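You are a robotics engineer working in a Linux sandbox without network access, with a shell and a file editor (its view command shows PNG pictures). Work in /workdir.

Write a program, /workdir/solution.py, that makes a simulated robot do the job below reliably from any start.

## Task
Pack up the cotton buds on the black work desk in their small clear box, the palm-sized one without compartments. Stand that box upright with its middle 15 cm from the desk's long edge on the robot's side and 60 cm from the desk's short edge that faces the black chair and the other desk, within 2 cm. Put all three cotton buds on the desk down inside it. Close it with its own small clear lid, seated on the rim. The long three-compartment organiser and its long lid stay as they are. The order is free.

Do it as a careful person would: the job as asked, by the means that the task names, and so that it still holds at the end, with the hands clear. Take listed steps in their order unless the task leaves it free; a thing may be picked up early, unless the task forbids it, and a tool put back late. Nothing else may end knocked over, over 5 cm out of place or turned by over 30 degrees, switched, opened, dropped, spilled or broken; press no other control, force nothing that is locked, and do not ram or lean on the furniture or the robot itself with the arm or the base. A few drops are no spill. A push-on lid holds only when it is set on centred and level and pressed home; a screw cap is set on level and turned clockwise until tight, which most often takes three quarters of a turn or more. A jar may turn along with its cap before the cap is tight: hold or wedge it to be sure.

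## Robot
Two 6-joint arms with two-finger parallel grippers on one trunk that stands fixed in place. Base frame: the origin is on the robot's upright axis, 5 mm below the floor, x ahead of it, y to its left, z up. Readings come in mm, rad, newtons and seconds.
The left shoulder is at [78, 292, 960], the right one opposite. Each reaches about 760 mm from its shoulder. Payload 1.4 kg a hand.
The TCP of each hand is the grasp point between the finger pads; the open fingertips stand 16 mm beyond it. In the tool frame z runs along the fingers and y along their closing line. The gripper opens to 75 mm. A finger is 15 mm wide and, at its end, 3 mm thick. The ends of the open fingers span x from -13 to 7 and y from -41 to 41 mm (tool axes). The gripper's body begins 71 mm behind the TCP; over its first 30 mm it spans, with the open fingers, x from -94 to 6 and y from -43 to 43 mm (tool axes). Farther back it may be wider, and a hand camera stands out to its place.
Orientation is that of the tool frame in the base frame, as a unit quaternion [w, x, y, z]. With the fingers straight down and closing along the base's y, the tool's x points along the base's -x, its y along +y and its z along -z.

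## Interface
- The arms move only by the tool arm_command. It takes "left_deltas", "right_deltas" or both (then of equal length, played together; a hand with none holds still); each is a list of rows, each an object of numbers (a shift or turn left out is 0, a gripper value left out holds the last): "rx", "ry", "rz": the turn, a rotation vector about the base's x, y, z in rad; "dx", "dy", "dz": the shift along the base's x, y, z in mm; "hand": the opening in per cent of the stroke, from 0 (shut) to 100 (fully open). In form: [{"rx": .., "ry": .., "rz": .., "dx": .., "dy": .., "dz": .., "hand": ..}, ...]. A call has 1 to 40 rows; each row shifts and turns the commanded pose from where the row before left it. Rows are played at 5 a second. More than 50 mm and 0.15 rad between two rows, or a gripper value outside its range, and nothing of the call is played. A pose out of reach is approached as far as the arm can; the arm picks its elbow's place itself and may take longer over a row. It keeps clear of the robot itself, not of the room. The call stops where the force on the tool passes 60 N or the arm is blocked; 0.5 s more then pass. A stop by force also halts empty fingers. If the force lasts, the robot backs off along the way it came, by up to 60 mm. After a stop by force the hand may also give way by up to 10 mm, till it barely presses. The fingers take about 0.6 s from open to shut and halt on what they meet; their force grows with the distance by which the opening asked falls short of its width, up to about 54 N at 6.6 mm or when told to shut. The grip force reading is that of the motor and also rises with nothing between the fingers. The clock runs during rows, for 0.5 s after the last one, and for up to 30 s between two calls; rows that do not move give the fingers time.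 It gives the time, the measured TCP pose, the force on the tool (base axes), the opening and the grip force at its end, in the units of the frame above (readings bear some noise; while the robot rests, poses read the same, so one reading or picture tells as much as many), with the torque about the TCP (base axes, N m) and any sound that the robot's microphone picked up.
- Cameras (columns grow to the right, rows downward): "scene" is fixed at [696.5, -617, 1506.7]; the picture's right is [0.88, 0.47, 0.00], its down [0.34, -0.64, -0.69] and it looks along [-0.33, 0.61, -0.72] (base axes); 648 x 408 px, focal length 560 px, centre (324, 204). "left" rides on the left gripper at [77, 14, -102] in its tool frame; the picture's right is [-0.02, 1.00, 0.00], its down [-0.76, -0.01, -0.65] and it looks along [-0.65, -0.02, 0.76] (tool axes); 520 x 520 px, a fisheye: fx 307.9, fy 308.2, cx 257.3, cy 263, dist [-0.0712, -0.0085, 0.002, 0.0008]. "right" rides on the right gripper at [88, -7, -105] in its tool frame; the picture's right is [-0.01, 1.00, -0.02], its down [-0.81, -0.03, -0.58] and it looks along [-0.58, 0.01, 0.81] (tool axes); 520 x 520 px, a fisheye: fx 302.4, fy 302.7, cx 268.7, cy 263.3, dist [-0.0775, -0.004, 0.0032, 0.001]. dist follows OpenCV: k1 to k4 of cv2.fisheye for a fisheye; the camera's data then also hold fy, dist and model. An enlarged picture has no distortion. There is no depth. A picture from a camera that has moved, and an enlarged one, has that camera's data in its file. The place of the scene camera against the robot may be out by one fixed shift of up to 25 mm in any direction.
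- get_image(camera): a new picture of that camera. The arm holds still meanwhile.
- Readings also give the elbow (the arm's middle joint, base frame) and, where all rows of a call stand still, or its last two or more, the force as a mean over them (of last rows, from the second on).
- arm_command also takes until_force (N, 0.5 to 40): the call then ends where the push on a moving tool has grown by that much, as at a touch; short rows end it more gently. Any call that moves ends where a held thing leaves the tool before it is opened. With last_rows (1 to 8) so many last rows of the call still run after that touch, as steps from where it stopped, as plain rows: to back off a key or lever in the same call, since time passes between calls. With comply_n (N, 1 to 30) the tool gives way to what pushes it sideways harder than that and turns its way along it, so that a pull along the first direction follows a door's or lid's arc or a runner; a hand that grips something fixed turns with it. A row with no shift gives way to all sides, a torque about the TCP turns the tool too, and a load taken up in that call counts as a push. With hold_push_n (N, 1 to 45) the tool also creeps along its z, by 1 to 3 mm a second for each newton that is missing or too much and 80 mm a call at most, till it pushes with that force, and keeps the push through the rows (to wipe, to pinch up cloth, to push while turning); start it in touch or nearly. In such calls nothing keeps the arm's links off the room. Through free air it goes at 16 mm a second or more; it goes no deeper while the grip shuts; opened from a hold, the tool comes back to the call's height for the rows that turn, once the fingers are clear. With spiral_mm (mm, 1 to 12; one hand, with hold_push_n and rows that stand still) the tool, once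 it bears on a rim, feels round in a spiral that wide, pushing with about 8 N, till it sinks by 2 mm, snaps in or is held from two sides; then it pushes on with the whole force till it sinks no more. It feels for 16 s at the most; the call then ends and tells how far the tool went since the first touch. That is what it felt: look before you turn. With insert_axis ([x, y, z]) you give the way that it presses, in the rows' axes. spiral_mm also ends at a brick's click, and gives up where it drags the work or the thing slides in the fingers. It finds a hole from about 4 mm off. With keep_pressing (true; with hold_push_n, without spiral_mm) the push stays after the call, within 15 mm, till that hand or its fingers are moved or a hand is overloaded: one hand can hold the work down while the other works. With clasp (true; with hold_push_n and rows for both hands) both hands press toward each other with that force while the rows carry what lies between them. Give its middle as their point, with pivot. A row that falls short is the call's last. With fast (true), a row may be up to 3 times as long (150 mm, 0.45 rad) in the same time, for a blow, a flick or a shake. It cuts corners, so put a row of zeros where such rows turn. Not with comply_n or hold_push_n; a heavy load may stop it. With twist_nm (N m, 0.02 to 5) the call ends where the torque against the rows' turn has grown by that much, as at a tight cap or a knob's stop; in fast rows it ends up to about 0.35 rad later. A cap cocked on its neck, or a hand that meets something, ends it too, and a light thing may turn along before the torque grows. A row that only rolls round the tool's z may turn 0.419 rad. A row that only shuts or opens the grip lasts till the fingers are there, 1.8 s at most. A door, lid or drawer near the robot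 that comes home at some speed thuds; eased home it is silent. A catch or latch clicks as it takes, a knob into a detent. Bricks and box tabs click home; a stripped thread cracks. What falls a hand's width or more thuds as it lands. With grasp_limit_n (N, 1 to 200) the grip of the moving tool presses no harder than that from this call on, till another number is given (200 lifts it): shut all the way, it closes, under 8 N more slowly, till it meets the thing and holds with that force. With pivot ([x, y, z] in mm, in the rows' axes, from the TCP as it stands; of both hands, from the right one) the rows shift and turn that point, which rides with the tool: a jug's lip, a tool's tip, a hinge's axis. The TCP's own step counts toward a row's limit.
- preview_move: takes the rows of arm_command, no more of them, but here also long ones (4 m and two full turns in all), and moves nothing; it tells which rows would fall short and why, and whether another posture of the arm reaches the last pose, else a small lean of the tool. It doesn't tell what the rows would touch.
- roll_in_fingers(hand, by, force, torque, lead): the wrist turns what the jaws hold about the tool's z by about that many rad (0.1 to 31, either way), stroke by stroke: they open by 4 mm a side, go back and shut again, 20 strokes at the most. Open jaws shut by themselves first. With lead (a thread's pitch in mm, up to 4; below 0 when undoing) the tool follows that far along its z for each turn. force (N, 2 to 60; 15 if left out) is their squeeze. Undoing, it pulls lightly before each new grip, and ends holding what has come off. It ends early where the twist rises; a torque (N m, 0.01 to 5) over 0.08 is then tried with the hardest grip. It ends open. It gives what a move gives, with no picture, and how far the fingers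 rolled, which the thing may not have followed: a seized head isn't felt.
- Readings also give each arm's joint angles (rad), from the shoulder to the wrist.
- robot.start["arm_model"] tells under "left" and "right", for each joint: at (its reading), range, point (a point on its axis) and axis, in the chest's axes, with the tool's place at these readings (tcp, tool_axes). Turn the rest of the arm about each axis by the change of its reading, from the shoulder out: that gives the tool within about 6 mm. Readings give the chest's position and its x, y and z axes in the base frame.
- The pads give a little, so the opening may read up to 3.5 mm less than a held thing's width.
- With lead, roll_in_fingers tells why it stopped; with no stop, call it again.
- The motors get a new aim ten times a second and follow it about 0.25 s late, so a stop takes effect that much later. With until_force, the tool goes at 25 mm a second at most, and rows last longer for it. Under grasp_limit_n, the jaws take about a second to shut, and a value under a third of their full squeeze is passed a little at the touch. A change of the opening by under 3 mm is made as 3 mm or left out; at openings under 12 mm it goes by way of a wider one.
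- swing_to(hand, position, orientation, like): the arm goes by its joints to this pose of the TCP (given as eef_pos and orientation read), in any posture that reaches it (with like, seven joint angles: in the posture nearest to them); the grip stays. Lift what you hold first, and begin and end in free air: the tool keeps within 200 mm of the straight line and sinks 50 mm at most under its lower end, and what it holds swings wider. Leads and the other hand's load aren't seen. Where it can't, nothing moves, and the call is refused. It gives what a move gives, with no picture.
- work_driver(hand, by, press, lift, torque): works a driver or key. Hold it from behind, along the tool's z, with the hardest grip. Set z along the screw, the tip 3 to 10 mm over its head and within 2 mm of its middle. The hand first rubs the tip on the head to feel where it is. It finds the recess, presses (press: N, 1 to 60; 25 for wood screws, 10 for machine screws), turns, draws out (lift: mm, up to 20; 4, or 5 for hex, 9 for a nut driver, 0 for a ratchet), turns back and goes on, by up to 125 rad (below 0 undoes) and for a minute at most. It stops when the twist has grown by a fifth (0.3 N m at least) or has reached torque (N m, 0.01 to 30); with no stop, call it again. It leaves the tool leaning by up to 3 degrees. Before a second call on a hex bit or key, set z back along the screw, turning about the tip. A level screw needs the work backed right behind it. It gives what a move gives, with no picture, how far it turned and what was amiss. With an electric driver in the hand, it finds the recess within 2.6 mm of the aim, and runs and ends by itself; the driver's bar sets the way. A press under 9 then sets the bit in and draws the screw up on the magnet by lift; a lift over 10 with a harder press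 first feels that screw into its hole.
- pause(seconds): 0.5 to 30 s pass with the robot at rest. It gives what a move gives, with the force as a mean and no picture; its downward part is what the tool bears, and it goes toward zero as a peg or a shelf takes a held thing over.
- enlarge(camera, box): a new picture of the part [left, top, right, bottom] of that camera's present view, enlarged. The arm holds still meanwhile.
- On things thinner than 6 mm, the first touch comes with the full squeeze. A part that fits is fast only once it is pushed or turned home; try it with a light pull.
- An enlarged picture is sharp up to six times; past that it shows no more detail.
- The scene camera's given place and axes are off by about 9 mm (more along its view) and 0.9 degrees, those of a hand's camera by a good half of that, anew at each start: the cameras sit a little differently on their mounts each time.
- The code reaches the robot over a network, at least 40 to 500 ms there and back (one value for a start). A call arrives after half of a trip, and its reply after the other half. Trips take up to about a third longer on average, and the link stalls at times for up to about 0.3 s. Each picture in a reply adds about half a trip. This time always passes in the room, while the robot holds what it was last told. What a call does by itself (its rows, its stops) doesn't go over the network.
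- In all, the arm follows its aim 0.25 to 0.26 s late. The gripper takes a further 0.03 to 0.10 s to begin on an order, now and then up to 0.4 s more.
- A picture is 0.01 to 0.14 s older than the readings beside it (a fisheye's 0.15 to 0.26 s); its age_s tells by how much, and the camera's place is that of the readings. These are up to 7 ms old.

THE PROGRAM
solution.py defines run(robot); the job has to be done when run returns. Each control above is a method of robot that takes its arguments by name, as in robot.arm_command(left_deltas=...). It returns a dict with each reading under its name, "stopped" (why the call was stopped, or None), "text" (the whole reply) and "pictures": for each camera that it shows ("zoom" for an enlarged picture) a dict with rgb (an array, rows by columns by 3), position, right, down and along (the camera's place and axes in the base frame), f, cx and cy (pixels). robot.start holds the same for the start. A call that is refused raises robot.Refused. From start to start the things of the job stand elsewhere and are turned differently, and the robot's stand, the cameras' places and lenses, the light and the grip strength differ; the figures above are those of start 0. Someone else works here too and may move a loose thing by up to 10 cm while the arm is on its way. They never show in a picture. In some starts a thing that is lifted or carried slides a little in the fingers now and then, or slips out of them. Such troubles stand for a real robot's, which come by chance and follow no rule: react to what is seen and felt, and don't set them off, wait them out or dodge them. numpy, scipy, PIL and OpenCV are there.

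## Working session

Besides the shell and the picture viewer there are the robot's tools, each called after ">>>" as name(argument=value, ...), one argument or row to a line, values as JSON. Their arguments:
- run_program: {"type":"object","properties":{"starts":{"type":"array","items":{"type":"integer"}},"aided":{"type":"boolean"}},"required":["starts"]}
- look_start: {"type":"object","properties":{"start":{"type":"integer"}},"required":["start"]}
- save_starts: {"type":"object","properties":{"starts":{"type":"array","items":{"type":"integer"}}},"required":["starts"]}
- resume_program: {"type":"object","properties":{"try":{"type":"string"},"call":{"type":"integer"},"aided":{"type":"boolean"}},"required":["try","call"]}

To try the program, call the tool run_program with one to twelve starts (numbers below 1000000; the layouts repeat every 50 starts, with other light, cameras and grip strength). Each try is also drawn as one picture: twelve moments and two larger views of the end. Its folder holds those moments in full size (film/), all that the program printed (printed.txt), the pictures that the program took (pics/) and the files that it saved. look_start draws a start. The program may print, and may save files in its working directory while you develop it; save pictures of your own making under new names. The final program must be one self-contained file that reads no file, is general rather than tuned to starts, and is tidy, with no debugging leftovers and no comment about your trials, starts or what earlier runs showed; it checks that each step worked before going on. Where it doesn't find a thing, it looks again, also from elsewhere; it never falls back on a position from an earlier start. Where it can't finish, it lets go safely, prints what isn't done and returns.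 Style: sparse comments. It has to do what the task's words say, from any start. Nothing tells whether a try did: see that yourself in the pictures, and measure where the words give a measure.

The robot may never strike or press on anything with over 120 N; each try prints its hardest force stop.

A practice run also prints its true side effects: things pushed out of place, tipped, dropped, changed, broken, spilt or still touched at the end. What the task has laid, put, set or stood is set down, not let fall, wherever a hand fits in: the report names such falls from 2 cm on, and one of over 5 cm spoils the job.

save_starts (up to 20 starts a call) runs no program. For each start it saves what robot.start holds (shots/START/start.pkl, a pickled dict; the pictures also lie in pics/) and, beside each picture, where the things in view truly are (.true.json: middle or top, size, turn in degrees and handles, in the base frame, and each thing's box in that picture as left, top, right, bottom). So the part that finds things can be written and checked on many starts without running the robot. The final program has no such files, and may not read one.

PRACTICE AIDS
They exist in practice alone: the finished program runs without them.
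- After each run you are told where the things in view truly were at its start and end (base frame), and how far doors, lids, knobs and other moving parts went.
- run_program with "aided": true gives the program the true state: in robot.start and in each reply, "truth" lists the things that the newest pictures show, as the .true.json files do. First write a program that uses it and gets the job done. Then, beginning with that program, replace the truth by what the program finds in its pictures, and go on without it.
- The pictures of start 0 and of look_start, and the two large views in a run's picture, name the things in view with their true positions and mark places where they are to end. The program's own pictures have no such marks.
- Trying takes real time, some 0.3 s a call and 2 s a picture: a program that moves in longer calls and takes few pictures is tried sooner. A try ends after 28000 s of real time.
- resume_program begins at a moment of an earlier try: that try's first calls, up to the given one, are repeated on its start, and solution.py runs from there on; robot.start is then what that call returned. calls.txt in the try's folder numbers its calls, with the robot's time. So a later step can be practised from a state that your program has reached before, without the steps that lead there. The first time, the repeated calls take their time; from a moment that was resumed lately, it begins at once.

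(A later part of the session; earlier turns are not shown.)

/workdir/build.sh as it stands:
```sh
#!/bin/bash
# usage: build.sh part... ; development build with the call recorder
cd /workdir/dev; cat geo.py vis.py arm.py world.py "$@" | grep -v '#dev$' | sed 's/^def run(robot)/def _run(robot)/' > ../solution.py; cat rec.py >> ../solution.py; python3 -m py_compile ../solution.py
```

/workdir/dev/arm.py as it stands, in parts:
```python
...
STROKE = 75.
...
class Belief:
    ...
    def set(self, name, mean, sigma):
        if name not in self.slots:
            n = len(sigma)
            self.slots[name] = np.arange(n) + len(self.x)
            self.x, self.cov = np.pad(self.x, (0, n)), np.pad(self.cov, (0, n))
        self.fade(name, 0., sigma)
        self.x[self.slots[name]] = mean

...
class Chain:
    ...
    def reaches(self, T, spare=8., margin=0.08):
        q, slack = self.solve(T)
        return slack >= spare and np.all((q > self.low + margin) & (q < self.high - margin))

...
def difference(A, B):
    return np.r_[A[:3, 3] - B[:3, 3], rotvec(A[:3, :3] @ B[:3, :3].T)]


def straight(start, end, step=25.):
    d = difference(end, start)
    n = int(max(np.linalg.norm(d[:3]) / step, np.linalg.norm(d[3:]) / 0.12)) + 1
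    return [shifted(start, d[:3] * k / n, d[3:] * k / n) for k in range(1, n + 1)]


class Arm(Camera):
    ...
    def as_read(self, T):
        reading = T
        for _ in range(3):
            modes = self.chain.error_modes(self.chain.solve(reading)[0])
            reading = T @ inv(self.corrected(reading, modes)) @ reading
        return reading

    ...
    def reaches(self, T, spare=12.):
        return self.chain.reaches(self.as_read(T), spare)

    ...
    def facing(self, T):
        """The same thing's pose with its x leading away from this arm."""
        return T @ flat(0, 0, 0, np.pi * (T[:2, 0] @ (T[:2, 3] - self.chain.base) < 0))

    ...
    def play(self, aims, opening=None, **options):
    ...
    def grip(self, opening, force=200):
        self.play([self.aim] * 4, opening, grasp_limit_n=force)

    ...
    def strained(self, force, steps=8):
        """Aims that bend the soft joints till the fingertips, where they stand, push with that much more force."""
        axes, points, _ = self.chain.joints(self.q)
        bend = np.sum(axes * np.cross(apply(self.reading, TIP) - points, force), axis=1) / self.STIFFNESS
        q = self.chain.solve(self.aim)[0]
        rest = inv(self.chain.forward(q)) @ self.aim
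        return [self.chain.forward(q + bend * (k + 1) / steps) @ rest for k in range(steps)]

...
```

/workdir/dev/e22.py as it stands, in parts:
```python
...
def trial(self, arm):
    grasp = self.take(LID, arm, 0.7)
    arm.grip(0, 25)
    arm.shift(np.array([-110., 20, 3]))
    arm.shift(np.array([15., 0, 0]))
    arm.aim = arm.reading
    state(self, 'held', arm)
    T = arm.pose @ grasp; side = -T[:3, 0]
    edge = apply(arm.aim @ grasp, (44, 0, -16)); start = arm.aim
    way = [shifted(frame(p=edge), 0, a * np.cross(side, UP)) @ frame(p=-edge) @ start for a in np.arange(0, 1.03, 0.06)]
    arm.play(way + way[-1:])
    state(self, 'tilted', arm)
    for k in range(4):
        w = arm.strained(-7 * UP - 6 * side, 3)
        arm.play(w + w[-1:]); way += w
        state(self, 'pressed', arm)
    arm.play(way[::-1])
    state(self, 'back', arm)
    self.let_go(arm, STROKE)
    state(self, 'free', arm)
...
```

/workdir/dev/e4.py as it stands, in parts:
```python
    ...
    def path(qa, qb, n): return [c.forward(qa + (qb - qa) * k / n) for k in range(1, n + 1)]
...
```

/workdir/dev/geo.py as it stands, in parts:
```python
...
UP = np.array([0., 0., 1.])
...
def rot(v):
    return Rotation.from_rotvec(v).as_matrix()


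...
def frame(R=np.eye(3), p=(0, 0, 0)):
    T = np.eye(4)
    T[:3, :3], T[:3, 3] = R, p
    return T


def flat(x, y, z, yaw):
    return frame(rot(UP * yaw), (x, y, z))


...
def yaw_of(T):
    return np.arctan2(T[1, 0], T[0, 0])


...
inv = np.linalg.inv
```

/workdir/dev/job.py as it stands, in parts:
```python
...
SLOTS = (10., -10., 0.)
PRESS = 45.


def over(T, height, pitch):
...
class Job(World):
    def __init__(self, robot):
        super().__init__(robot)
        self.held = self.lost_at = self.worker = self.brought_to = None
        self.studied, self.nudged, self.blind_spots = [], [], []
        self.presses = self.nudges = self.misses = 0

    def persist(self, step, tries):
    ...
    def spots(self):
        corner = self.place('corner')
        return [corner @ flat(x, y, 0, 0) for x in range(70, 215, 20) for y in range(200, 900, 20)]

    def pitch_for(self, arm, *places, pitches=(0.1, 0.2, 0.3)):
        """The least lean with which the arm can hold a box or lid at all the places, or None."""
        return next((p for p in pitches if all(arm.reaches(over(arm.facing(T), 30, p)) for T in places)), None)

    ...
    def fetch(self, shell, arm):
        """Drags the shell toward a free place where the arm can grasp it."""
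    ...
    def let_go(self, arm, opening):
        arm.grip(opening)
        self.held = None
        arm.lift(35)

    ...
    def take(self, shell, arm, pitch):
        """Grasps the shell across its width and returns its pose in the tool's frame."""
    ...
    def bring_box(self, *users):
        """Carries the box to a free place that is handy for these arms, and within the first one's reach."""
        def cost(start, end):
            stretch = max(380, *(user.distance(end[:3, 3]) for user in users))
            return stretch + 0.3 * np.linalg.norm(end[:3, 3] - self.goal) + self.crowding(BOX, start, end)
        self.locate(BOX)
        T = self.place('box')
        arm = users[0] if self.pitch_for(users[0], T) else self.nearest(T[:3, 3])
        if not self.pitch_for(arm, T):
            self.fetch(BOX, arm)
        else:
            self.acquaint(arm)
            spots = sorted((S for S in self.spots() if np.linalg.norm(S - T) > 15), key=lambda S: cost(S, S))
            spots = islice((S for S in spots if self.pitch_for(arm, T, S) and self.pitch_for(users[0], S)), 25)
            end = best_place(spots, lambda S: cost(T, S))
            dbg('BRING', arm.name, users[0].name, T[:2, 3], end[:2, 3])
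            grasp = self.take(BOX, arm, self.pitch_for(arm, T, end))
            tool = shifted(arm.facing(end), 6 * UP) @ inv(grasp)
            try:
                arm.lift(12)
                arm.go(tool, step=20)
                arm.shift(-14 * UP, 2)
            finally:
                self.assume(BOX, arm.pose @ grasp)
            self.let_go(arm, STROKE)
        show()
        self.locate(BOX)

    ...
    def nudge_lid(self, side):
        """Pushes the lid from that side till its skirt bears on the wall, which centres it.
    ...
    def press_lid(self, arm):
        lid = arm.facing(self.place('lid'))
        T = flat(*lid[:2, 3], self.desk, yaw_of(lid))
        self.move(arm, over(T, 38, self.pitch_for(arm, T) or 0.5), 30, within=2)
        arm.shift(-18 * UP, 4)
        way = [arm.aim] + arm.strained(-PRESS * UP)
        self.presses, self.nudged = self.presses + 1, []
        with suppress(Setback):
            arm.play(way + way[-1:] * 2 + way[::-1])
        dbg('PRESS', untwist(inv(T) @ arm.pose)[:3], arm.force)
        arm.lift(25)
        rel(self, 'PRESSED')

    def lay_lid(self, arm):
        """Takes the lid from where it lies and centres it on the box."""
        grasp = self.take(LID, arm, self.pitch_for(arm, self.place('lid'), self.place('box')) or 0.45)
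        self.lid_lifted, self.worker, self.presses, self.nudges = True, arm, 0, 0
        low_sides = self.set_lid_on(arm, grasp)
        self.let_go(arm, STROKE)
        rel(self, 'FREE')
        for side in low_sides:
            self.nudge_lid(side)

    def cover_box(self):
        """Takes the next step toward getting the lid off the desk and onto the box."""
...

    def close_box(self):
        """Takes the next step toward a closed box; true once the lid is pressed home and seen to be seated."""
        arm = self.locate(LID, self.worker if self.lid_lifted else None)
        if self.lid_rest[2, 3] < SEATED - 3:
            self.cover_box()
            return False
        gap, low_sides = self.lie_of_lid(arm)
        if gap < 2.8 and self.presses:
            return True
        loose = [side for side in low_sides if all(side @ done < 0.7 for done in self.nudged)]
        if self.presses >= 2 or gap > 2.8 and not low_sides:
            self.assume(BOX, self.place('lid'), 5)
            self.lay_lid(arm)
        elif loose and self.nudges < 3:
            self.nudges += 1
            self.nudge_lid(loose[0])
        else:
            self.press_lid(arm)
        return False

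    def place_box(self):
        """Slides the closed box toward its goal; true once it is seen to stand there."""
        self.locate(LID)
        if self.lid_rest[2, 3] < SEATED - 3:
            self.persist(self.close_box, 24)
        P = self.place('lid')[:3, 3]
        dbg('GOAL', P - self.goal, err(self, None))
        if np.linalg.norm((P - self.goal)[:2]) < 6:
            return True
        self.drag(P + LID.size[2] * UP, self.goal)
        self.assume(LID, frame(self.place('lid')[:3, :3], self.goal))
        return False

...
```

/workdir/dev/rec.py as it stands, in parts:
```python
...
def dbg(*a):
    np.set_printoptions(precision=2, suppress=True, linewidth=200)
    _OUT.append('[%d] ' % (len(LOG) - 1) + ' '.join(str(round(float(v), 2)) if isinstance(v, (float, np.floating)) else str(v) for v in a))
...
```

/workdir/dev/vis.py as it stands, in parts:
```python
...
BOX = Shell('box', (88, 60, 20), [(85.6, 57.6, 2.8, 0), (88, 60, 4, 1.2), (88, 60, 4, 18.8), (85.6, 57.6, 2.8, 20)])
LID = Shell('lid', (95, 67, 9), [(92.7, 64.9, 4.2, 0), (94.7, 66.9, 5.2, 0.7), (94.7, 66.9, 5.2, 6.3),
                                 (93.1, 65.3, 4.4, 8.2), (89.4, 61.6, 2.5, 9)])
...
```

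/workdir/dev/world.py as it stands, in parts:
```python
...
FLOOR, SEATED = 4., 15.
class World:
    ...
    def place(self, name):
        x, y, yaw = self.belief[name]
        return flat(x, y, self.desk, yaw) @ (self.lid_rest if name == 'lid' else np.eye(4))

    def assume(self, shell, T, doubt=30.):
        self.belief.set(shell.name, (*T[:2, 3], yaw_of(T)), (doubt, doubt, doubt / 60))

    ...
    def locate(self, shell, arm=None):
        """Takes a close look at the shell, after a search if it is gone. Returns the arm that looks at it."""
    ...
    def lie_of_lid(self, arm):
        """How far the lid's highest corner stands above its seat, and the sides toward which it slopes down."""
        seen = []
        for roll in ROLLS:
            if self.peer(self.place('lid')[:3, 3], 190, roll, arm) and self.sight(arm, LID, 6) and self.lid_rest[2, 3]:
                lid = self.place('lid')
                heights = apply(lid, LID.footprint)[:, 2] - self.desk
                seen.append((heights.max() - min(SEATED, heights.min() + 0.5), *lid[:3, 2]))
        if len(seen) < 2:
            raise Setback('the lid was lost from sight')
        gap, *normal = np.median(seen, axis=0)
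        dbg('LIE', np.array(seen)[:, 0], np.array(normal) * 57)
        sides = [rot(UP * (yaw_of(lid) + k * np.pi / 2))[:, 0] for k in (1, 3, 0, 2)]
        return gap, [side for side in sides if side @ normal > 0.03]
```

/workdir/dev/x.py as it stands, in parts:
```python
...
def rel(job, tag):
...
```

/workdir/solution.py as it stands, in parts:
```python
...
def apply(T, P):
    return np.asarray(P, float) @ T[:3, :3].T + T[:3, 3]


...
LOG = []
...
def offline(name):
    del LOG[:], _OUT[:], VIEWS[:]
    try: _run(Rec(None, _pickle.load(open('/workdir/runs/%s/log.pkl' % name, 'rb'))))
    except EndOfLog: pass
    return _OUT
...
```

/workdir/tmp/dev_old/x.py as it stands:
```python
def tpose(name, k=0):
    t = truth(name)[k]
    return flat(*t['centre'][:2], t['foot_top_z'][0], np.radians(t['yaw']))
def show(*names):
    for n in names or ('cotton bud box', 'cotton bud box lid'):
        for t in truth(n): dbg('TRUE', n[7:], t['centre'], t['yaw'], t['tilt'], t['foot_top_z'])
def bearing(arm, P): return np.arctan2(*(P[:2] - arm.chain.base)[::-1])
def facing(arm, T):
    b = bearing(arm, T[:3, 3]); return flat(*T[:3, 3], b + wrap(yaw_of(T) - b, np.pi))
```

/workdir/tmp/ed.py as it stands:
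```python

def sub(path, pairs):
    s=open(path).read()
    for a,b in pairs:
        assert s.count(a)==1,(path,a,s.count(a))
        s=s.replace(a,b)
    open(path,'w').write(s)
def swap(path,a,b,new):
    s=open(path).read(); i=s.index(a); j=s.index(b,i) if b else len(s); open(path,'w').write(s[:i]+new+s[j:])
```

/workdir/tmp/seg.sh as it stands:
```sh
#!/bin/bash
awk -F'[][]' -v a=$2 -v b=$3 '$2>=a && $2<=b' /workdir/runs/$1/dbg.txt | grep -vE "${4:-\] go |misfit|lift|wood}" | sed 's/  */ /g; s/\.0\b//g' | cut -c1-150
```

```bash
cd /workdir && cp dev/job.py dev/job47.py && python3 - <<'E'
import sys; sys.path.insert(0,'tmp')
from ed import *
sub('dev/job.py',[
("""    def lay_lid(self, arm):
""","""    def free_lid(self, arm):
        \"\"\"Frees a lid that is wedged toward the arm: tips the box by it onto its far edge and leans on it.\"\"\"
        def tipped(T, angle):
            return T @ frame(rot((0, angle, 0)), edge) @ frame(p=-edge) @ grasp
        edge = np.array([BOX.size[0] / 2, 0, -SEATED - 1])
        self.remedies.append('tip')
        grasp = self.take(LID, arm, 0.7)
        arm.grip(0, 25)
        lid = arm.pose @ grasp
        ends = [flat(*S[:2, 3], lid[2, 3] + 3, yaw_of(lid) + turn) for S in self.spots() for turn in np.arange(-1.2, 1.3, 0.4)]
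        ends.sort(key=lambda T: np.linalg.norm(difference(T, lid) * (1, 1, 1, 0, 0, 70)))
        end = next((T for T in ends if arm.reaches(tipped(T, 0)) and arm.reaches(tipped(T, TIPPED))), None)
        if end is not None:
            dbg('TIP', difference(end, lid))
            arm.play(straight(arm.aim, arm.as_read(end @ grasp), 8))
            self.assume(LID, arm.pose @ grasp)
            arm.aim = arm.reading
            way = [tipped(arm.aim @ inv(grasp), angle) for angle in np.linspace(0, TIPPED, 18)]
            arm.play(way + way[-1:])
            rel(self, 'TIPPED')
            push = arm.strained(24 * end[:3, 0] - 28 * UP, 12)
            arm.play(push + push[-1:] + (way + push)[::-1])
        self.let_go(arm, STROKE)
        rel(self, 'FREED')

    def lay_lid(self, arm):
""".replace("@ grasp\n        edge","@ inv(grasp)\n        edge").replace("end @ grasp","end @ inv(grasp)").replace("arm.aim @ inv(grasp)","arm.aim @ grasp")),
("PRESS = 45.\n","PRESS = 45.\nTIPPED = 1.02\n"),
("""        self.studied, self.nudged, self.blind_spots = [], [], []
        self.presses = self.nudges = self.misses = 0
""","""        self.studied, self.nudged, self.blind_spots, self.remedies = [], [], [], []
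        self.misses = 0
"""),
("        self.presses, self.nudged = self.presses + 1, []\n","        self.remedies.append('press')\n        self.nudged = []\n"),
("self.lid_lifted, self.worker, self.presses, self.nudges = True, arm, 0, 0","self.lid_lifted, self.worker, self.remedies = True, arm, []"),
("""        if gap < 2.8 and self.presses:
            return True
        loose = [side for side in low_sides if all(side @ done < 0.7 for done in self.nudged)]
        if self.presses >= 2 or gap > 2.8 and not low_sides:
            self.assume(BOX, self.place('lid'), 5)
            self.lay_lid(arm)
        elif loose and self.nudges < 3:
            self.nudges += 1
            self.nudge_lid(loose[0])
""","""        if gap < 2.8 and self.remedies[-1:] == ['press']:
            return True
        presses, nudges, tips = map(self.remedies.count, ('press', 'nudge', 'tip'))
        loose = [side for side in low_sides if all(side @ done < 0.7 for done in self.nudged)]
        wedged = any(side @ arm.facing(self.place('lid'))[:3, 0] < -0.7 for side in low_sides)
        if presses >= 2 + tips or gap > 2.8 and not low_sides:
            self.assume(BOX, self.place('lid'), 5)
            self.lay_lid(arm)
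        elif loose and nudges < 2:
            self.remedies.append('nudge')
            self.nudge_lid(loose[0])
        elif wedged and presses and not tips:
            self.free_lid(arm)
"""),
])
E
sed -n '/def free_lid/,/def lay_lid/p' dev/job.py; sed -n 186,198p runs/038_start21/calls.txt | cut -c1-150
```

```text
    def free_lid(self, arm):
        """Frees a lid that is wedged toward the arm: tips the box by it onto its far edge and leans on it."""
        def tipped(T, angle):
            return T @ frame(rot((0, angle, 0)), edge) @ frame(p=-edge) @ inv(grasp)
        edge = np.array([BOX.size[0] / 2, 0, -SEATED - 1])
        self.remedies.append('tip')
        grasp = self.take(LID, arm, 0.7)
        arm.grip(0, 25)
        lid = arm.pose @ grasp
        ends = [flat(*S[:2, 3], lid[2, 3] + 3, yaw_of(lid) + turn) for S in self.spots() for turn in np.arange(-1.2, 1.3, 0.4)]
        ends.sort(key=lambda T: np.linalg.norm(difference(T, lid) * (1, 1, 1, 0, 0, 70)))
        end = next((T for T in ends if arm.reaches(tipped(T, 0)) and arm.reaches(tipped(T, TIPPED))), None)
        if end is not None:
            dbg('TIP', difference(end, lid))
            arm.play(straight(arm.aim, arm.as_read(end @ inv(grasp)), 8))
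            self.assume(LID, arm.pose @ grasp)
            arm.aim = arm.reading
            way = [tipped(arm.aim @ grasp, angle) for angle in np.linspace(0, TIPPED, 18)]
            arm.play(way + way[-1:])
            rel(self, 'TIPPED')
            push = arm.strained(24 * end[:3, 0] - 28 * UP, 12)
            arm.play(push + push[-1:] + (way + push)[::-1])
        self.let_go(arm, STROKE)
        rel(self, 'FREED')

    def lay_lid(self, arm):
186 460.4 s arm_command
187 462.5 s arm_command
188 462.7 s enlarge
189 468.7 s arm_command
190 469.0 s enlarge
191 474.7 s arm_command
192 475.2 s enlarge
193 482.3 s arm_command
194 482.8 s enlarge
195 491.1 s arm_command
196 491.6 s enlarge
197 499.1 s arm_command
198 502.2 s arm_command
```

```bash
cd /workdir && echo "Old = Job" > dev/old.py && cat > dev/e24.py <<'E'
for _n in ('drag', 'fetch', 'bring_box', 'cover_box', 'fill_box'):
    def _f(self, *a, _o=getattr(Old, _n), _w=getattr(Job, _n)):
        return (_o if len(LOG) < 189 else _w)(self, *a)
    setattr(Job, _n, _f)
_i = Job.__init__
def _init(self, robot):
    _i(self, robot)
    self.presses = self.nudges = 0
Job.__init__ = _init
E
./build.sh x.py job38.py old.py job.py e24.py && diff <(sed -n '/def __init__/,/def persist/p' dev/job38.py) <(sed -n '/def __init__/,/def persist/p' dev/job.py); python3 - <<'E'
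import sys; sys.path.insert(0,'/workdir')
import solution as s
o=s.offline('038_start21'); print('\n'.join(l[:150] for l in o[-12:]))
E
```

```text
4,5c4,5
<         self.studied, self.nudged, self.blind_spots = [], [], []
<         self.presses = self.nudges = self.misses = 0
---
>         self.studied, self.nudged, self.blind_spots, self.remedies = [], [], [], []
>         self.misses = 0
[223]    fit 0.41 0.38
[223]    fit 0.0 0.51
[223]    fit 0.98 0.85
[223]    fit 0.39 0.39
[223]    fit 0.0 0.85
[223] see left lid 0.85 [2.99 0.35] [17.18  0.06 -2.98]
[223]    moved 0.49
[223]    misfit 0.49 err [ 3.6   4.44  1.26 -0.4 ]
[223] LIE [5.67 7.58 4.7 ] [-3.15  0.22 56.91]
[224] go [-9.71  0.44 10.43] 15.4
[224] REPLAY DIFFERS enlarge arm_command
[225] go [-205.04  330.39  178.62] 392.54
```

```bash
cd /workdir && echo "038_start21 223" > resume.txt
```

```text
(no output)
```

>>> resume_program(
  try="038_start21",
  call=223,
  aided=true,
)

```text
start 21: the program ran to its end; ended at 1458 s after 266 calls; force stops 0; side effects: none; picture: runs/048_start21/film.png
truly, at the start (base frame, mm): cotton bud box middle [442.0, -271.0, 768.0], turned -5.0 degrees; work desk top [699.0, 34.0, 758.0], turned -93.0 degrees; cotton bud middle [409.0, 229.0, 760.0], turned 145.0 degrees; cotton bud middle [368.0, -177.0, 760.0], turned -118.0 degrees; cotton bud middle [576.0, 229.0, 760.0], turned 117.0 degrees; cotton bud box lid middle [631.0, 31.0, 762.0], turned -153.0 degrees; nail sticker sheet middle [689.0, -331.0, 758.0], its own corners [[664.0, -376.0, 758.0], [725.0, -367.0, 758.0], [714.0, -286.0, 758.0], [653.0, -295.0, 758.0]], 100% lying open
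truly, at the end (base frame, mm): cotton bud box middle [575.0, 140.0, 768.0], turned 60.0 degrees; work desk top [699.0, 34.0, 758.0], turned -93.0 degrees; cotton bud middle [575.0, 139.0, 764.0], turned -118.0 degrees; cotton bud middle [552.0, 148.0, 764.0], turned -120.0 degrees; cotton bud middle [563.0, 144.0, 764.0], turned -118.0 degrees; cotton bud box lid middle [576.0, 140.0, 777.0], turned -120.0 degrees; practice tile middle [639.0, 346.0, 763.0], turned -40.0 degrees
Stopped, as a pose was out of reach. Not done: closing the box; standing the box at its place
VERDICT goal [ 82. 102.] buds 3 lid [1. 0. 9.] 0 setbacks 14 sets 3 presses 3
```

```bash
cd /workdir && bash tmp/seg.sh 048_start21 223 600 "\] go |misfit|lift|wood|fit |moved|see " | head -90
```

```text
[223] LIE [5.67 7.58 4.7 ] [-3.15 0.22 56.91]
[228] TAKE lid left 0.7 66.7 [-9.97 0.12 13.49] [-1.8 0.6 1.6]
[229] TIP [-2.21 2.36 3. -0. 0. 1.2 ]
[232] REL TIPPED box [506, 142] 63 lid [ 4. 7. 10.] 1 tilt 54 [10. 93.] belief [-16. -32.]
[237] REL FREED box [486, 104] 63 lid [1. 0. 9.] 0 tilt 0 [15. 24.] belief [ 7. 13.]
[245] LIE [3.27 4.28 1.04] [-0.12 0.52 56.99]
[250] TAKE lid left 0.1 66.7 [ 0.27 -0.73 13.51] [ 0.6 -1.2 1.7]
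[266] LIE [2.49 3.08 0.72] [-0.13 0.58 57. ]
[270] PRESS [-1.37 -0.43 41.28] [-0.9 0.4 4.2]
[272] REL PRESSED box [488, 103] 63 lid [0. 0. 9.] 0 tilt 0 [15. 24.] belief [4. 4.]
[280] LIE [2.84 2.86 0.38] [ 0.1 0.45 57. ]
[286] TAKE lid left 0.1 66.7 [ 0.96 -0.21 14.83] [1.2 0.1 1.6]
[290] HELD 0.57 [-1.49 -0.33 -0.34 0.13 -2. -0.27]
[292] ON [-3.82 4. 18.53 -0.16 -0.12 -0.22] [-1. 0.2 1. ]
[293] REL ON box [484, 103] 63 lid [ 0. 1. 10.] 0 tilt 2 [15. 27.] belief [3. 1.]
[296] REL FREE box [484, 103] 63 lid [0. 0. 9.] 0 tilt 0 [15. 24.] belief [3. 2.]
[298] pushed left 0.1 7.1
[301] REL NUDGE box [517, 82] 60 lid [1. 1. 9.] 0 tilt 0 [15. 24.] belief [6. 3.]
[304] pushed left 0.3 1.58
[307] REL NUDGE box [531, 119] 64 lid [0. 1. 9.] 0 tilt 0 [15. 24.] belief [12. 4.]
[315] LIE [ 5.43 3.29 -0.09] [ 0.09 0.21 57. ]
[321] TAKE lid left 0.45 66.2 [-5.87 -0.94 19.91] [-4.9 2.7 -0.3]
[337] LIE [5.52 2.39 0.06] [ 0.12 0.29 57. ]
[340] PRESS [-0.55 -1.28 44.14] [ 8.2 -2. 2.5]
[342] REL PRESSED box [526, 121] 63 lid [0. 1. 9.] 0 tilt 0 [15. 24.] belief [4. 4.]
[350] LIE [6.12 2.91 0.04] [ 0.11 0.29 57. ]
[355] TAKE lid left 0.2 66.7 [-1.55 -1.54 14.38] [-5.6 1.8 2.2]
[359] HELD 0.53 [-2.26 -1.66 -1.46 0.06 -2.82 -0.48]
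[362] ON [-4.31 2.81 19.39 0.15 -0.1 -0.28] [-1.7 0. 2.7]
[363] REL ON box [525, 122] 63 lid [0. 0. 9.] 0 tilt 3 [14. 28.] belief [0. 1.]
[366] REL FREE box [527, 120] 64 lid [0. 1. 9.] 0 tilt 0 [15. 24.] belief [-2. 2.]
[368] pushed left 0.1 4.99
[371] REL NUDGE box [559, 102] 63 lid [0. 0. 9.] 0 tilt 0 [15. 24.] belief [4. 2.]
[373] pushed left 0.4 1.35
[376] REL NUDGE box [577, 141] 61 lid [1. 0. 9.] 0 tilt 0 [15. 24.] belief [ 4. -0.]
[384] LIE [7.53 0.94 0.07] [ 0.28 -0. 56.99]
[385] REACH left hand out of reach, approached as far as the arm can: row 27 (row 27: joint 4 at its end (1 is at the shoulder); short by 8 mm and 0 r
[385] SETBACK a pose was out of reach
[393] LIE [7.57 0.95 0.06] [ 0.29 0.02 56.99]
[394] REACH left hand out of reach, approached as far as the arm can: row 27 (row 27: joint 4 at its end (1 is at the shoulder); short by 13 mm and 0 
[394] SETBACK a pose was out of reach
[402] LIE [7.63 0.9 0.02] [ 0.25 0.06 56.99]
[403] REACH left hand out of reach, approached as far as the arm can: row 27 (row 27: the arm can't take that pose from this posture; short by 5 mm an
[404] REACH left hand out of reach, approached as far as the arm can: row 7 (row 7: joint 4 at its end (1 is at the shoulder); short by 14 mm and 0 ra
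[404] SETBACK a pose was out of reach
[412] LIE [7.94 0.94 0.28] [ 0.39 0.06 56.99]
[413] REACH left hand out of reach, approached as far as the arm can: row 27 (row 27: the arm can't take that pose from this posture; short by 4 mm an
[414] REACH left hand out of reach, approached as far as the arm can: row 7 (row 7: joint 4 at its end (1 is at the shoulder); short by 18 mm and 0 ra
[414] SETBACK a pose was out of reach
[422] LIE [8.15 0.8 0.41] [ 0.28 0.04 56.99]
[423] REACH left hand out of reach, approached as far as the arm can: row 27 (row 27: joint 4 at its end (1 is at the shoulder); short by 8 mm and 0 r
[423] SETBACK a pose was out of reach
[431] LIE [7.21 1.08 0.26] [ 0.36 0.11 56.99]
[432] REACH left hand out of reach, approached as far as the arm can: row 27 (row 27: joint 4 at its end (1 is at the shoulder); short by 6 mm and 0 r
[432] SETBACK a pose was out of reach
[440] LIE [7.06 0.91 0.03] [ 0.29 -0. 56.99]
[441] REACH left hand out of reach, approached as far as the arm can: row 27 (row 27: the arm can't take that pose from this posture; short by 5 mm an
[442] REACH left hand out of reach, approached as far as the arm can: row 7 (row 7: joint 4 at its end (1 is at the shoulder); short by 14 mm and 0 ra
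[442] SETBACK a pose was out of reach
[450] LIE [7.42 0.78 0.32] [ 0.39 0.12 57. ]
[451] REACH left hand out of reach, approached as far as the arm can: row 27 (row 27: joint 4 at its end (1 is at the shoulder); short by 8 mm and 0 r
[451] SETBACK a pose was out of reach
[459] LIE [7.26 0.93 0.21] [ 0.31 0.16 56.99]
[460] REACH left hand out of reach, approached as far as the arm can: row 27 (row 27: the arm can't take that pose from this posture; short by 6 mm an
[460] SETBACK a pose was out of reach
[468] LIE [7.19 1.01 0.31] [ 0.35 0.19 56.99]
[469] REACH left hand out of reach, approached as far as the arm can: row 27 (row 27: joint 4 at its end (1 is at the shoulder); short by 6 mm and 0 r
[469] SETBACK a pose was out of reach
[477] LIE [7.35 1.16 0.38] [ 0.41 0.14 56.99]
[478] REACH left hand out of reach, approached as far as the arm can: row 27 (row 27: the arm can't take that pose from this posture; short by 7 mm an
[478] SETBACK a pose was out of reach
[486] LIE [7.04 1.03 0.06] [ 0.23 0.16 56.99]
[487] REACH left hand out of reach, approached as far as the arm can: row 27 (row 27: the arm can't take that pose from this posture; short by 8 mm an
[487] SETBACK a pose was out of reach
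```

```bash
cd /workdir && bash tmp/seg.sh 048_start21 237 385 "\] go |misfit|lift|wood|fit |moved" | grep -E "see|LIE" | head -50; cat tmp/lm.py
```

```text
[239] see left lid 0.68 [-5.15 -8.76] [15.89 -2.2 -0.46]
[241] see left lid 0.64 [0.35 0.23] [15.98 -2.36 -0.59]
[243] see left lid 0.84 [-2.33 -0.25] [19.12 0.12 -0.12]
[245] see left lid 0.83 [ 4.11 -0.54] [14.53 -0.44 0.61]
[245] LIE [3.27 4.28 1.04] [-0.12 0.52 56.99]
[247] see left lid 0.71 [-1.24 0.38] [14.88 0.73 -1.32]
[253] see left box NOT
[260] see left lid 0.68 [ 0.82 -0.84] [16.09 -2.5 -0.68]
[262] see left lid 0.68 [-0.69 -0.04] [16.28 -1.81 -0.18]
[264] see left lid 0.83 [-0.94 0.15] [17.8 0.33 0.1 ]
[266] see left lid 0.83 [ 3.07 -0.34] [14.05 -0.38 0.46]
[266] LIE [2.49 3.08 0.72] [-0.13 0.58 57. ]
[274] see left lid 0.69 [-1.4 -0.05] [15.59 -1.98 -0.24]
[276] see left lid 0.66 [ 0.01 -0.25] [16.24 -2.15 -0.4 ]
[278] see left lid 0.84 [-1.68 -0.15] [17.65 0.34 0.02]
[280] see left lid 0.83 [3.61 0.06] [14.42 -0.11 0.45]
[280] LIE [2.84 2.86 0.38] [ 0.1 0.45 57. ]
[282] see left lid 0.69 [-1.17 -0.68] [15.07 0.78 -1.41]
[289] see left box NOT
[309] see left lid 0.61 [-12.57 0.97] [16.72 -4.07 -1.26]
[311] see left lid 0.62 [1.12 0.13] [15.78 -3.61 -1.01]
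[313] see left lid 0.83 [-0.93 -1.34] [17.95 0.38 0.14]
[315] see left lid 0.85 [4.33 0.08] [14.3 -0.02 0.23]
[315] LIE [ 5.43 3.29 -0.09] [ 0.09 0.21 57. ]
[317] see left lid 0.54 [-5.75 -2.38] [19.57 -0.31 -3.53]
[324] see left box NOT
[331] see left lid 0.65 [-2.54 5.61] [15.54 -3.68 -0.98]
[333] see left lid 0.62 [0.56 0.59] [15.47 -3.71 -1. ]
[335] see left lid 0.83 [-0.75 -1.35] [17.21 0.22 -0.07]
[337] see left lid 0.83 [ 3.24 -0.27] [14.09 -0.02 0.32]
[337] LIE [5.52 2.39 0.06] [ 0.12 0.29 57. ]
[344] see left lid 0.66 [-3.06 0.93] [15.7 -3.57 -0.94]
[346] see left lid 0.61 [0.36 0.22] [15.47 -3.88 -1.24]
[348] see left lid 0.84 [-1. -1.25] [17.68 0.37 -0.02]
[350] see left lid 0.82 [ 3.51 -0.53] [14.23 -0.03 0.31]
[350] LIE [6.12 2.91 0.04] [ 0.11 0.29 57. ]
[352] see left lid 0.65 [-3.96 -0.12] [18.02 0.45 -2.16]
[358] see left box NOT
[378] see left lid 0.59 [-6.39 6.46] [16.97 -5.45 -1.33]
[380] see left lid 0.58 [ 0.42 -0.24] [16.67 -5.32 -1.07]
[382] see left lid 0.85 [ 4.58 -1.62] [13.19 0.85 0.27]
[384] see left lid 0.85 [-0.16 -0.29] [14.81 0.25 0.13]
[384] LIE [7.53 0.94 0.07] [ 0.28 -0. 56.99]
# lm.py run cols scale idx...
import sys, cv2, numpy as np, pickle, glob
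d=sorted(glob.glob('runs/%s*'%sys.argv[1]))[0]
L=pickle.load(open(d+'/log.pkl','rb')); cols=int(sys.argv[2]); sc=float(sys.argv[3]); ims=[]
for a in sys.argv[4:]:
    g=1
    if a.endswith('g'): a=a[:-1]; g=.6
    p=list(L[int(a)][2]['pictures'].values())[0]
    im=p['rgb'] if isinstance(p['rgb'],np.ndarray) else cv2.imdecode(np.frombuffer(p['rgb'],np.uint8),1)
    im=np.uint8((im[:,:,::-1]/255.)**g*255)
    im=cv2.resize(im,None,fx=sc,fy=sc,interpolation=cv2.INTER_AREA); cv2.putText(im,a,(3,14),0,.5,(0,255,255),1); ims.append(im)
H=max(i.shape[0] for i in ims); W=max(i.shape[1] for i in ims)
ims=[cv2.copyMakeBorder(i,0,H-i.shape[0],0,W-i.shape[1],0) for i in ims]
while len(ims)%cols: ims.append(np.zeros_like(ims[0]))
cv2.imwrite('tmp/a.png',np.vstack([np.hstack(ims[i:i+cols]) for i in range(0,len(ims),cols)]))
```

```bash
cd /workdir && python3 tmp/lm.py 048_start21 3 0.6 346g 348g 350g 380g 382g 384g
```

```text
(no output)
```

View /workdir/tmp/a.png

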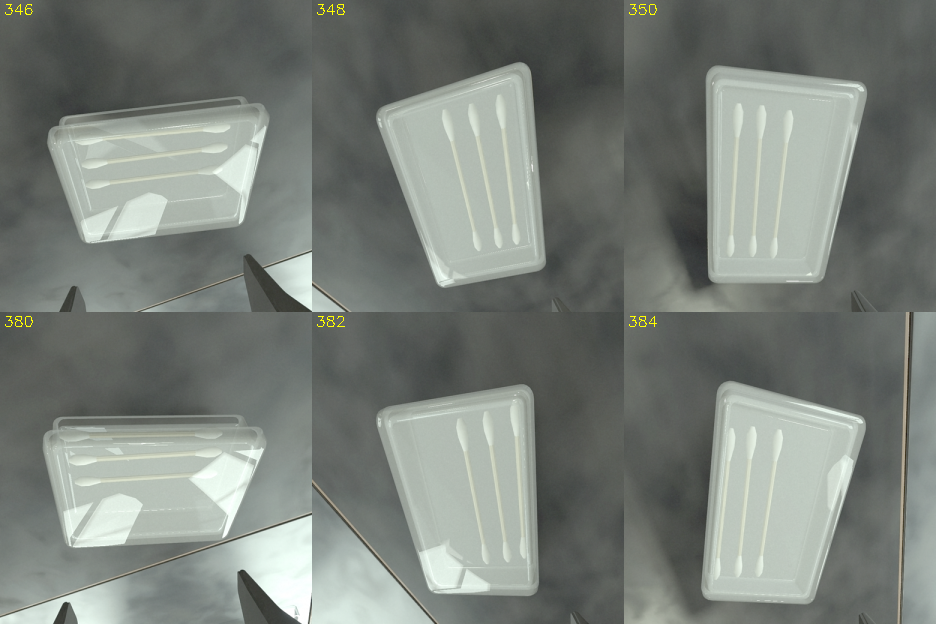

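```bash
cd /workdir && cat > tmp/lie.py <<'E'
import re,glob,numpy as np
num=lambda s:[float(x) for x in re.findall(r'-?\d+\.?\d*',s)]
rows=set()
for f in sorted(glob.glob('runs/0[3-9]*/dbg.txt')):
    rel=None; sees=[]
    for l in open(f):
        if '] REL ' in l:
            m=re.search(r'box (\[.*?\]) (\S+) lid (\[.*?\]) (\S+) tilt (\S+) (\[.*?\])',l); rel=(num(m[1]),float(m[2]),num(m[3]),float(m[5]),num(m[6]))
        m=re.search(r'see \w+ lid (\d\.\d+) \[.*?\] (\[.*\])',l)
        if m: sees.append([float(m[1])]+num(m[2]))
        if '] LIE' in l and rel and len(sees[-1])==4:
            n=len(num(re.search(r'LIE (\[.*?\])',l)[1])) if re.search(r'LIE (\[.*?\])',l) else 0
            if n<2: continue
            s=np.array(sees[-n:]); slope=np.radians(abs(s[:,2]))*67+np.radians(abs(s[:,3]))*95
            rows.add((rel[3],rel[4][1],f.split('start')[1].split('/')[0],rel[0][0],rel[1],' '.join('%.2f/%.1f/%.1f'%(a,b,c) for a,b,c in zip(s[:,0],s[:,1],slope))))
for r in sorted(rows): print(*r)
E
python3 tmp/lie.py
```

```text
0.0 24.0 11 467.0 5.0 0.90/14.9/0.4 0.88/14.6/0.7 0.89/15.3/2.3
0.0 24.0 12 400.0 0.0 0.77/15.6/0.7 0.77/15.9/0.9 0.78/15.4/0.7
0.0 24.0 14 466.0 -12.0 0.82/14.7/0.4 0.85/14.5/0.6 0.80/14.9/0.6
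0.0 24.0 16 462.0 0.0 0.84/16.0/0.5 0.84/15.6/1.9 0.82/14.8/0.2
0.0 24.0 17 407.0 8.0 0.67/14.1/0.8 0.71/15.0/0.2 0.63/14.4/1.7
0.0 24.0 19 448.0 -2.0 0.74/15.0/0.6 0.75/15.5/2.5 0.70/14.5/1.4
0.0 24.0 2 454.0 0.0 0.92/16.0/0.7 0.88/15.0/0.8 0.91/15.1/1.2
0.0 24.0 2 455.0 -1.0 0.92/16.0/0.5 0.87/15.2/0.6 0.91/15.1/1.0
0.0 24.0 20 425.0 -11.0 0.83/14.9/0.3 0.83/15.1/1.3 0.81/14.9/0.7
0.0 24.0 21 486.0 63.0 0.64/16.0/3.7 0.84/19.1/0.3 0.83/14.5/1.5
0.0 24.0 21 486.0 63.0 0.68/16.3/2.4 0.83/17.8/0.6 0.83/14.1/1.2
0.0 24.0 21 488.0 63.0 0.66/16.2/3.2 0.84/17.6/0.4 0.83/14.4/0.9
0.0 24.0 21 526.0 63.0 0.61/15.5/6.6 0.84/17.7/0.5 0.82/14.2/0.5
0.0 24.0 21 531.0 64.0 0.62/15.5/6.0 0.83/17.2/0.4 0.83/14.1/0.6
0.0 24.0 21 531.0 64.0 0.62/15.8/5.9 0.83/17.9/0.7 0.85/14.3/0.4
0.0 24.0 21 577.0 61.0 0.56/15.9/8.6 0.86/13.2/1.3 0.85/15.1/0.6
0.0 24.0 21 577.0 61.0 0.56/16.1/8.4 0.87/13.4/1.4 0.85/14.7/0.8
0.0 24.0 21 577.0 61.0 0.58/15.7/8.1 0.86/13.5/1.4 0.85/14.7/0.5
0.0 24.0 21 577.0 61.0 0.58/16.0/8.0 0.86/13.0/1.4 0.85/14.2/0.5
0.0 24.0 21 577.0 61.0 0.58/16.2/7.7 0.86/13.3/1.4 0.85/14.5/0.7
0.0 24.0 21 577.0 61.0 0.58/16.2/7.8 0.86/13.0/1.6 0.85/13.6/0.9
0.0 24.0 21 577.0 61.0 0.58/16.2/7.9 0.87/13.3/1.3 0.85/13.5/0.8
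0.0 24.0 21 577.0 61.0 0.58/16.7/8.0 0.85/13.2/1.4 0.85/14.8/0.5
0.0 24.0 21 577.0 61.0 0.59/15.7/7.7 0.86/13.5/1.6 0.85/14.2/0.8
0.0 24.0 21 577.0 61.0 0.59/16.1/7.7 0.86/13.3/1.5 0.85/13.9/0.8
0.0 24.0 21 577.0 61.0 0.60/16.2/7.5 0.86/13.1/1.4 0.85/14.0/0.5
0.0 24.0 21 577.0 61.0 0.60/16.4/7.5 0.86/13.3/1.5 0.85/14.6/0.6
0.0 24.0 22 459.0 -4.0 0.79/14.6/0.6 0.83/15.3/3.3 0.72/13.6/1.9
0.0 24.0 23 489.0 3.0 0.82/15.1/0.2 0.84/15.1/1.0 0.79/14.5/0.7
0.0 24.0 28 451.0 -7.0 0.67/14.4/0.6 0.78/15.0/1.7 0.69/13.2/2.0
0.0 24.0 29 419.0 5.0 0.76/16.1/1.0 0.71/16.7/1.2 0.72/15.0/0.6
0.0 24.0 4 463.0 -5.0 0.64/16.2/3.7 0.73/15.2/0.7 0.72/15.8/1.5
0.0 24.0 50 489.0 -2.0 0.69/14.8/0.9 0.78/15.2/1.6 0.72/14.9/0.7
0.0 24.0 53 444.0 3.0 0.79/15.9/0.4 0.79/15.7/0.8 0.79/15.3/1.2
0.0 24.0 8 469.0 -6.0 0.82/15.5/1.0 0.83/15.2/1.9 0.78/14.5/0.9
0.0 24.0 9 408.0 1.0 0.82/16.3/0.6 0.77/16.0/0.3 0.79/16.5/0.8
1.0 25.0 9 408.0 1.0 0.81/16.9/0.6 0.78/16.6/0.9 0.81/17.2/1.2
1.0 26.0 10 513.0 -9.0 0.75/15.4/3.1 0.83/15.3/2.0 0.80/15.8/4.6
1.0 26.0 13 452.0 -6.0 0.84/16.1/2.2 0.86/16.2/2.3 0.78/15.8/2.1
1.0 26.0 16 463.0 0.0 0.85/16.7/2.0 0.84/16.0/1.7 0.83/15.3/2.0
1.0 26.0 19 448.0 -2.0 0.75/15.8/1.9 0.75/15.9/3.6 0.69/15.2/2.8
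2.0 27.0 12 400.0 0.0 0.79/16.8/2.8 0.75/17.4/3.7 0.81/17.4/3.7
2.0 27.0 20 426.0 -11.0 0.83/16.4/3.5 0.82/16.8/2.6 0.82/16.7/3.3
2.0 27.0 8 469.0 -6.0 0.80/16.9/3.3 0.82/16.9/4.6 0.79/15.6/4.6
2.0 28.0 15 426.0 3.0 0.83/16.7/3.9 0.83/16.8/5.2 0.82/17.5/5.8
2.0 28.0 17 407.0 8.0 0.67/15.9/4.6 0.68/16.7/3.9 0.62/15.8/4.9
2.0 28.0 28 452.0 -7.0 0.68/16.4/3.2 0.76/16.9/4.3 0.69/15.1/4.9
2.0 28.0 50 489.0 -1.0 0.70/16.7/4.9 0.78/17.3/4.3 0.70/17.4/4.6
3.0 27.0 22 459.0 -4.0 0.77/16.4/3.8 0.83/16.6/6.2 0.70/15.6/4.6
3.0 28.0 11 468.0 5.0 0.87/17.3/5.1 0.88/17.1/5.5 0.91/17.5/6.3
3.0 28.0 53 444.0 3.0 0.79/18.1/5.1 0.79/18.0/5.4 0.77/17.9/6.1
3.0 29.0 1 491.0 -1.0 0.85/17.7/6.7 0.85/19.0/8.1 0.81/15.4/6.3
3.0 29.0 1 491.0 -1.0 0.86/17.2/6.9 0.87/19.0/8.1 0.80/15.3/6.3
3.0 29.0 1 491.0 -1.0 0.86/17.5/6.7 0.87/19.2/8.2 0.81/15.4/6.6
3.0 29.0 1 491.0 -1.0 0.87/17.6/6.7 0.88/19.0/8.2 0.82/15.2/6.5
3.0 29.0 1 491.0 -1.0 0.87/17.7/6.7 0.87/19.2/8.2 0.81/15.2/6.5
3.0 29.0 1 491.0 -1.0 0.87/17.8/6.4 0.87/18.6/8.1 0.81/15.2/6.4
3.0 29.0 1 522.0 0.0 0.85/17.7/6.3 0.79/20.9/13.0 0.79/15.3/6.8
3.0 29.0 1 522.0 0.0 0.86/17.8/6.5 0.81/20.6/11.1 0.78/15.5/6.9
3.0 29.0 1 551.0 3.0 0.70/17.6/6.4 0.83/18.7/7.1 0.73/17.2/6.6
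3.0 29.0 13 415.0 -5.0 0.81/17.9/5.5 0.85/17.8/5.7 0.79/17.3/5.1
3.0 29.0 13 415.0 -5.0 0.81/18.0/5.3 0.84/17.7/5.6 0.79/17.3/5.3
3.0 29.0 14 466.0 -12.0 0.82/18.1/4.8 0.86/17.5/4.8 0.80/17.6/5.5
3.0 29.0 21 450.0 -3.0 0.83/17.2/5.4 0.84/17.5/5.1 0.86/17.6/5.9
3.0 29.0 21 490.0 -5.0 0.82/17.8/5.7 0.83/19.8/5.5 0.85/17.2/5.0
3.0 29.0 21 490.0 -5.0 0.83/17.7/5.5 0.83/21.0/5.5 0.86/17.2/5.3
3.0 29.0 21 490.0 -5.0 0.83/17.7/5.7 0.81/21.6/5.6 0.85/17.3/5.4
3.0 29.0 21 530.0 -4.0 0.81/18.4/6.1 0.82/16.5/4.9 0.86/16.5/5.4
3.0 29.0 21 532.0 -4.0 0.83/18.6/5.9 0.83/16.2/5.0 0.86/16.7/5.6
3.0 29.0 21 575.0 -2.0 0.68/16.1/5.2 0.83/16.2/4.5 0.85/16.8/5.3
3.0 29.0 21 577.0 -2.0 0.70/18.4/11.4 0.84/16.9/4.2 0.85/18.0/5.3
3.0 29.0 21 577.0 -2.0 0.70/19.4/11.4 0.84/16.6/4.5 0.85/17.9/5.5
3.0 29.0 21 619.0 -1.0 0.68/16.7/2.0 0.83/18.0/4.1 0.69/17.7/4.3
3.0 29.0 21 624.0 0.0 0.65/14.9/2.2 0.77/18.9/4.6 0.72/15.0/3.6
3.0 29.0 21 672.0 -1.0 0.61/14.0/3.2 0.72/14.3/4.2 0.67/15.9/2.2
3.0 29.0 23 490.0 3.0 0.82/17.2/4.5 0.82/17.5/5.4 0.79/16.2/4.9
3.0 29.0 4 533.0 -7.0 0.70/17.6/6.3 0.70/15.8/5.8 0.71/18.2/7.1
3.0 29.0 5 425.0 6.0 0.74/17.1/3.5 0.71/17.6/3.0 0.72/15.7/5.6
3.0 30.0 1 481.0 -6.0 0.86/18.2/6.3 0.88/18.1/5.4 0.83/18.0/9.2
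4.0 29.0 29 419.0 5.0 0.73/18.9/5.8 0.70/18.8/4.4 0.73/17.6/5.2
4.0 29.0 6 450.0 -4.0 0.74/16.9/4.5 0.65/16.5/4.6 0.70/16.9/9.5
4.0 30.0 21 450.0 -3.0 0.83/17.7/6.4 0.85/18.1/5.7 0.86/18.2/6.5
5.0 29.0 29 421.0 0.0 0.72/18.3/5.9 0.70/18.7/5.6 0.69/17.8/6.5
5.0 29.0 4 451.0 -11.0 0.76/17.9/6.1 0.73/17.6/5.3 0.69/18.3/7.0
5.0 29.0 4 459.0 -5.0 0.63/19.0/9.5 0.69/18.0/5.9 0.75/17.9/5.7
5.0 29.0 4 491.0 -1.0 0.57/18.2/8.1 0.73/16.6/5.2 0.58/17.9/6.0
5.0 29.0 4 491.0 -1.0 0.58/18.0/7.3 0.69/16.4/5.5 0.58/18.3/6.0
5.0 30.0 2 455.0 -5.0 0.70/20.8/4.8 0.63/23.9/4.2 0.76/18.5/10.4
5.0 30.0 6 443.0 -12.0 0.66/18.3/6.6 0.66/18.3/5.1 0.61/17.4/6.2
6.0 29.0 22 463.0 -7.0 0.52/19.6/2.3 0.67/17.1/9.9 0.58/25.9/6.4
180.0 29.0 26 475.0 9.0 0.80/21.0/1.2 0.70/-3.6/0.3
180.0 29.0 26 510.0 13.0 0.74/21.8/4.0 0.67/22.4/3.7
```

```bash
cd /workdir && python3 - <<'E'
import sys; sys.path.insert(0,'tmp')
from ed import *
sub('dev/world.py',[
("""                heights = apply(lid, LID.footprint)[:, 2] - self.desk
                seen.append((heights.max() - min(SEATED, heights.min() + 0.5), *lid[:3, 2]))
""","""                seen.append((np.ptp(apply(lid, LID.footprint)[:, 2]), self.lid_rest[2, 3], *lid[:3, 2]))
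"""),
("""        gap, *normal = np.median(seen, axis=0)
        dbg('LIE', np.array(seen)[:, 0], np.array(normal) * 57)
""","""        slope, height, *normal = np.median(seen, axis=0)
        dbg('LIE', np.array(seen)[:, 0], height, np.array(normal) * 57)
"""),
("return gap, [side for","return slope < 2.6 and height < SEATED + 3.5, [side for"),
("How far the lid's highest corner stands above its seat, and the sides toward which it slopes down.","Whether the lid lies level on its seat, and the sides toward which it slopes down."),
])
swap('dev/job.py',"    def close_box(self):","    def place_box",'''    def close_box(self):
        """Takes the next step toward a closed box; true once the lid is pressed home and seen to be seated."""
        arm = self.locate(LID, self.worker if self.lid_lifted else None)
        if self.lid_rest[2, 3] < SEATED - 3:
            self.cover_box()
            return False
        self.assume(BOX, self.place('lid'), 5)
        if not self.pitch_for(arm, self.place('box')):
            self.fetch(LID, arm)
            return False
        seated, low_sides = self.lie_of_lid(arm)
        if seated and self.remedies[-1:] == ['press']:
            return True
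        presses, nudges, tips = map(self.remedies.count, ('press', 'nudge', 'tip'))
        loose = [side for side in low_sides if all(side @ done < 0.7 for done in self.nudged)]
        wedged = any(side @ arm.facing(self.place('lid'))[:3, 0] < -0.7 for side in low_sides)
        if not seated and presses >= 2 + tips:
            self.lay_lid(arm)
        elif loose and nudges < 2:
            self.remedies.append('nudge')
            self.nudge_lid(loose[0])
        elif wedged and presses and not tips:
            self.free_lid(arm)
        else:
            self.press_lid(arm)
        return False

''')
sub('dev/job.py',[("self.pitch_for(arm, T) or 0.5)","self.pitch_for(arm, T) or 0.35)"),("self.place('box')) or 0.45)","self.place('box')) or 0.35)")])
E
./build.sh x.py job38.py old.py job.py e24.py && python3 - <<'E'
import sys; sys.path.insert(0,'/workdir')
import solution as s
o=s.offline('038_start21'); print('\n'.join(l[:150] for l in o[-4:]))
E
```

```text
[223] LIE [5.72 5.51 5.04] 17.81 [-3.15  0.22 56.91]
[224] go [-9.71  0.44 10.43] 15.4
[224] REPLAY DIFFERS enlarge arm_command
[225] go [-205.04  330.39  178.62] 392.54
```

>>> resume_program(
  try="038_start21",
  call=223,
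  aided=true,
)

```text
start 21: the program ran to its end; ended at 774 s after 55 calls; force stops 0; side effects: none; picture: runs/049_start21/film.png
truly, at the start (base frame, mm): cotton bud box middle [442.0, -271.0, 768.0], turned -5.0 degrees; work desk top [699.0, 34.0, 758.0], turned -93.0 degrees; cotton bud middle [409.0, 229.0, 760.0], turned 145.0 degrees; cotton bud middle [368.0, -177.0, 760.0], turned -118.0 degrees; cotton bud middle [576.0, 229.0, 760.0], turned 117.0 degrees; cotton bud box lid middle [631.0, 31.0, 762.0], turned -153.0 degrees; nail sticker sheet middle [689.0, -331.0, 758.0], its own corners [[664.0, -376.0, 758.0], [725.0, -367.0, 758.0], [714.0, -286.0, 758.0], [653.0, -295.0, 758.0]], 100% lying open
truly, at the end (base frame, mm): cotton bud box middle [488.0, 28.0, 768.0], turned 63.0 degrees; work desk top [699.0, 34.0, 758.0], turned -93.0 degrees; cotton bud middle [496.0, 29.0, 764.0], turned -116.0 degrees; cotton bud middle [475.0, 39.0, 764.0], turned -115.0 degrees; cotton bud middle [486.0, 34.0, 764.0], turned -114.0 degrees; cotton bud box lid middle [488.0, 29.0, 777.0], turned -117.0 degrees; practice tile middle [639.0, 346.0, 763.0], turned -40.0 degrees
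VERDICT goal [ -5. -10.] buds 3 lid [0. 1. 9.] 0 setbacks 0 sets 1 presses 2
```

```bash
cd /workdir && ./build.sh x.py job.py
```

```text
(no output)
```

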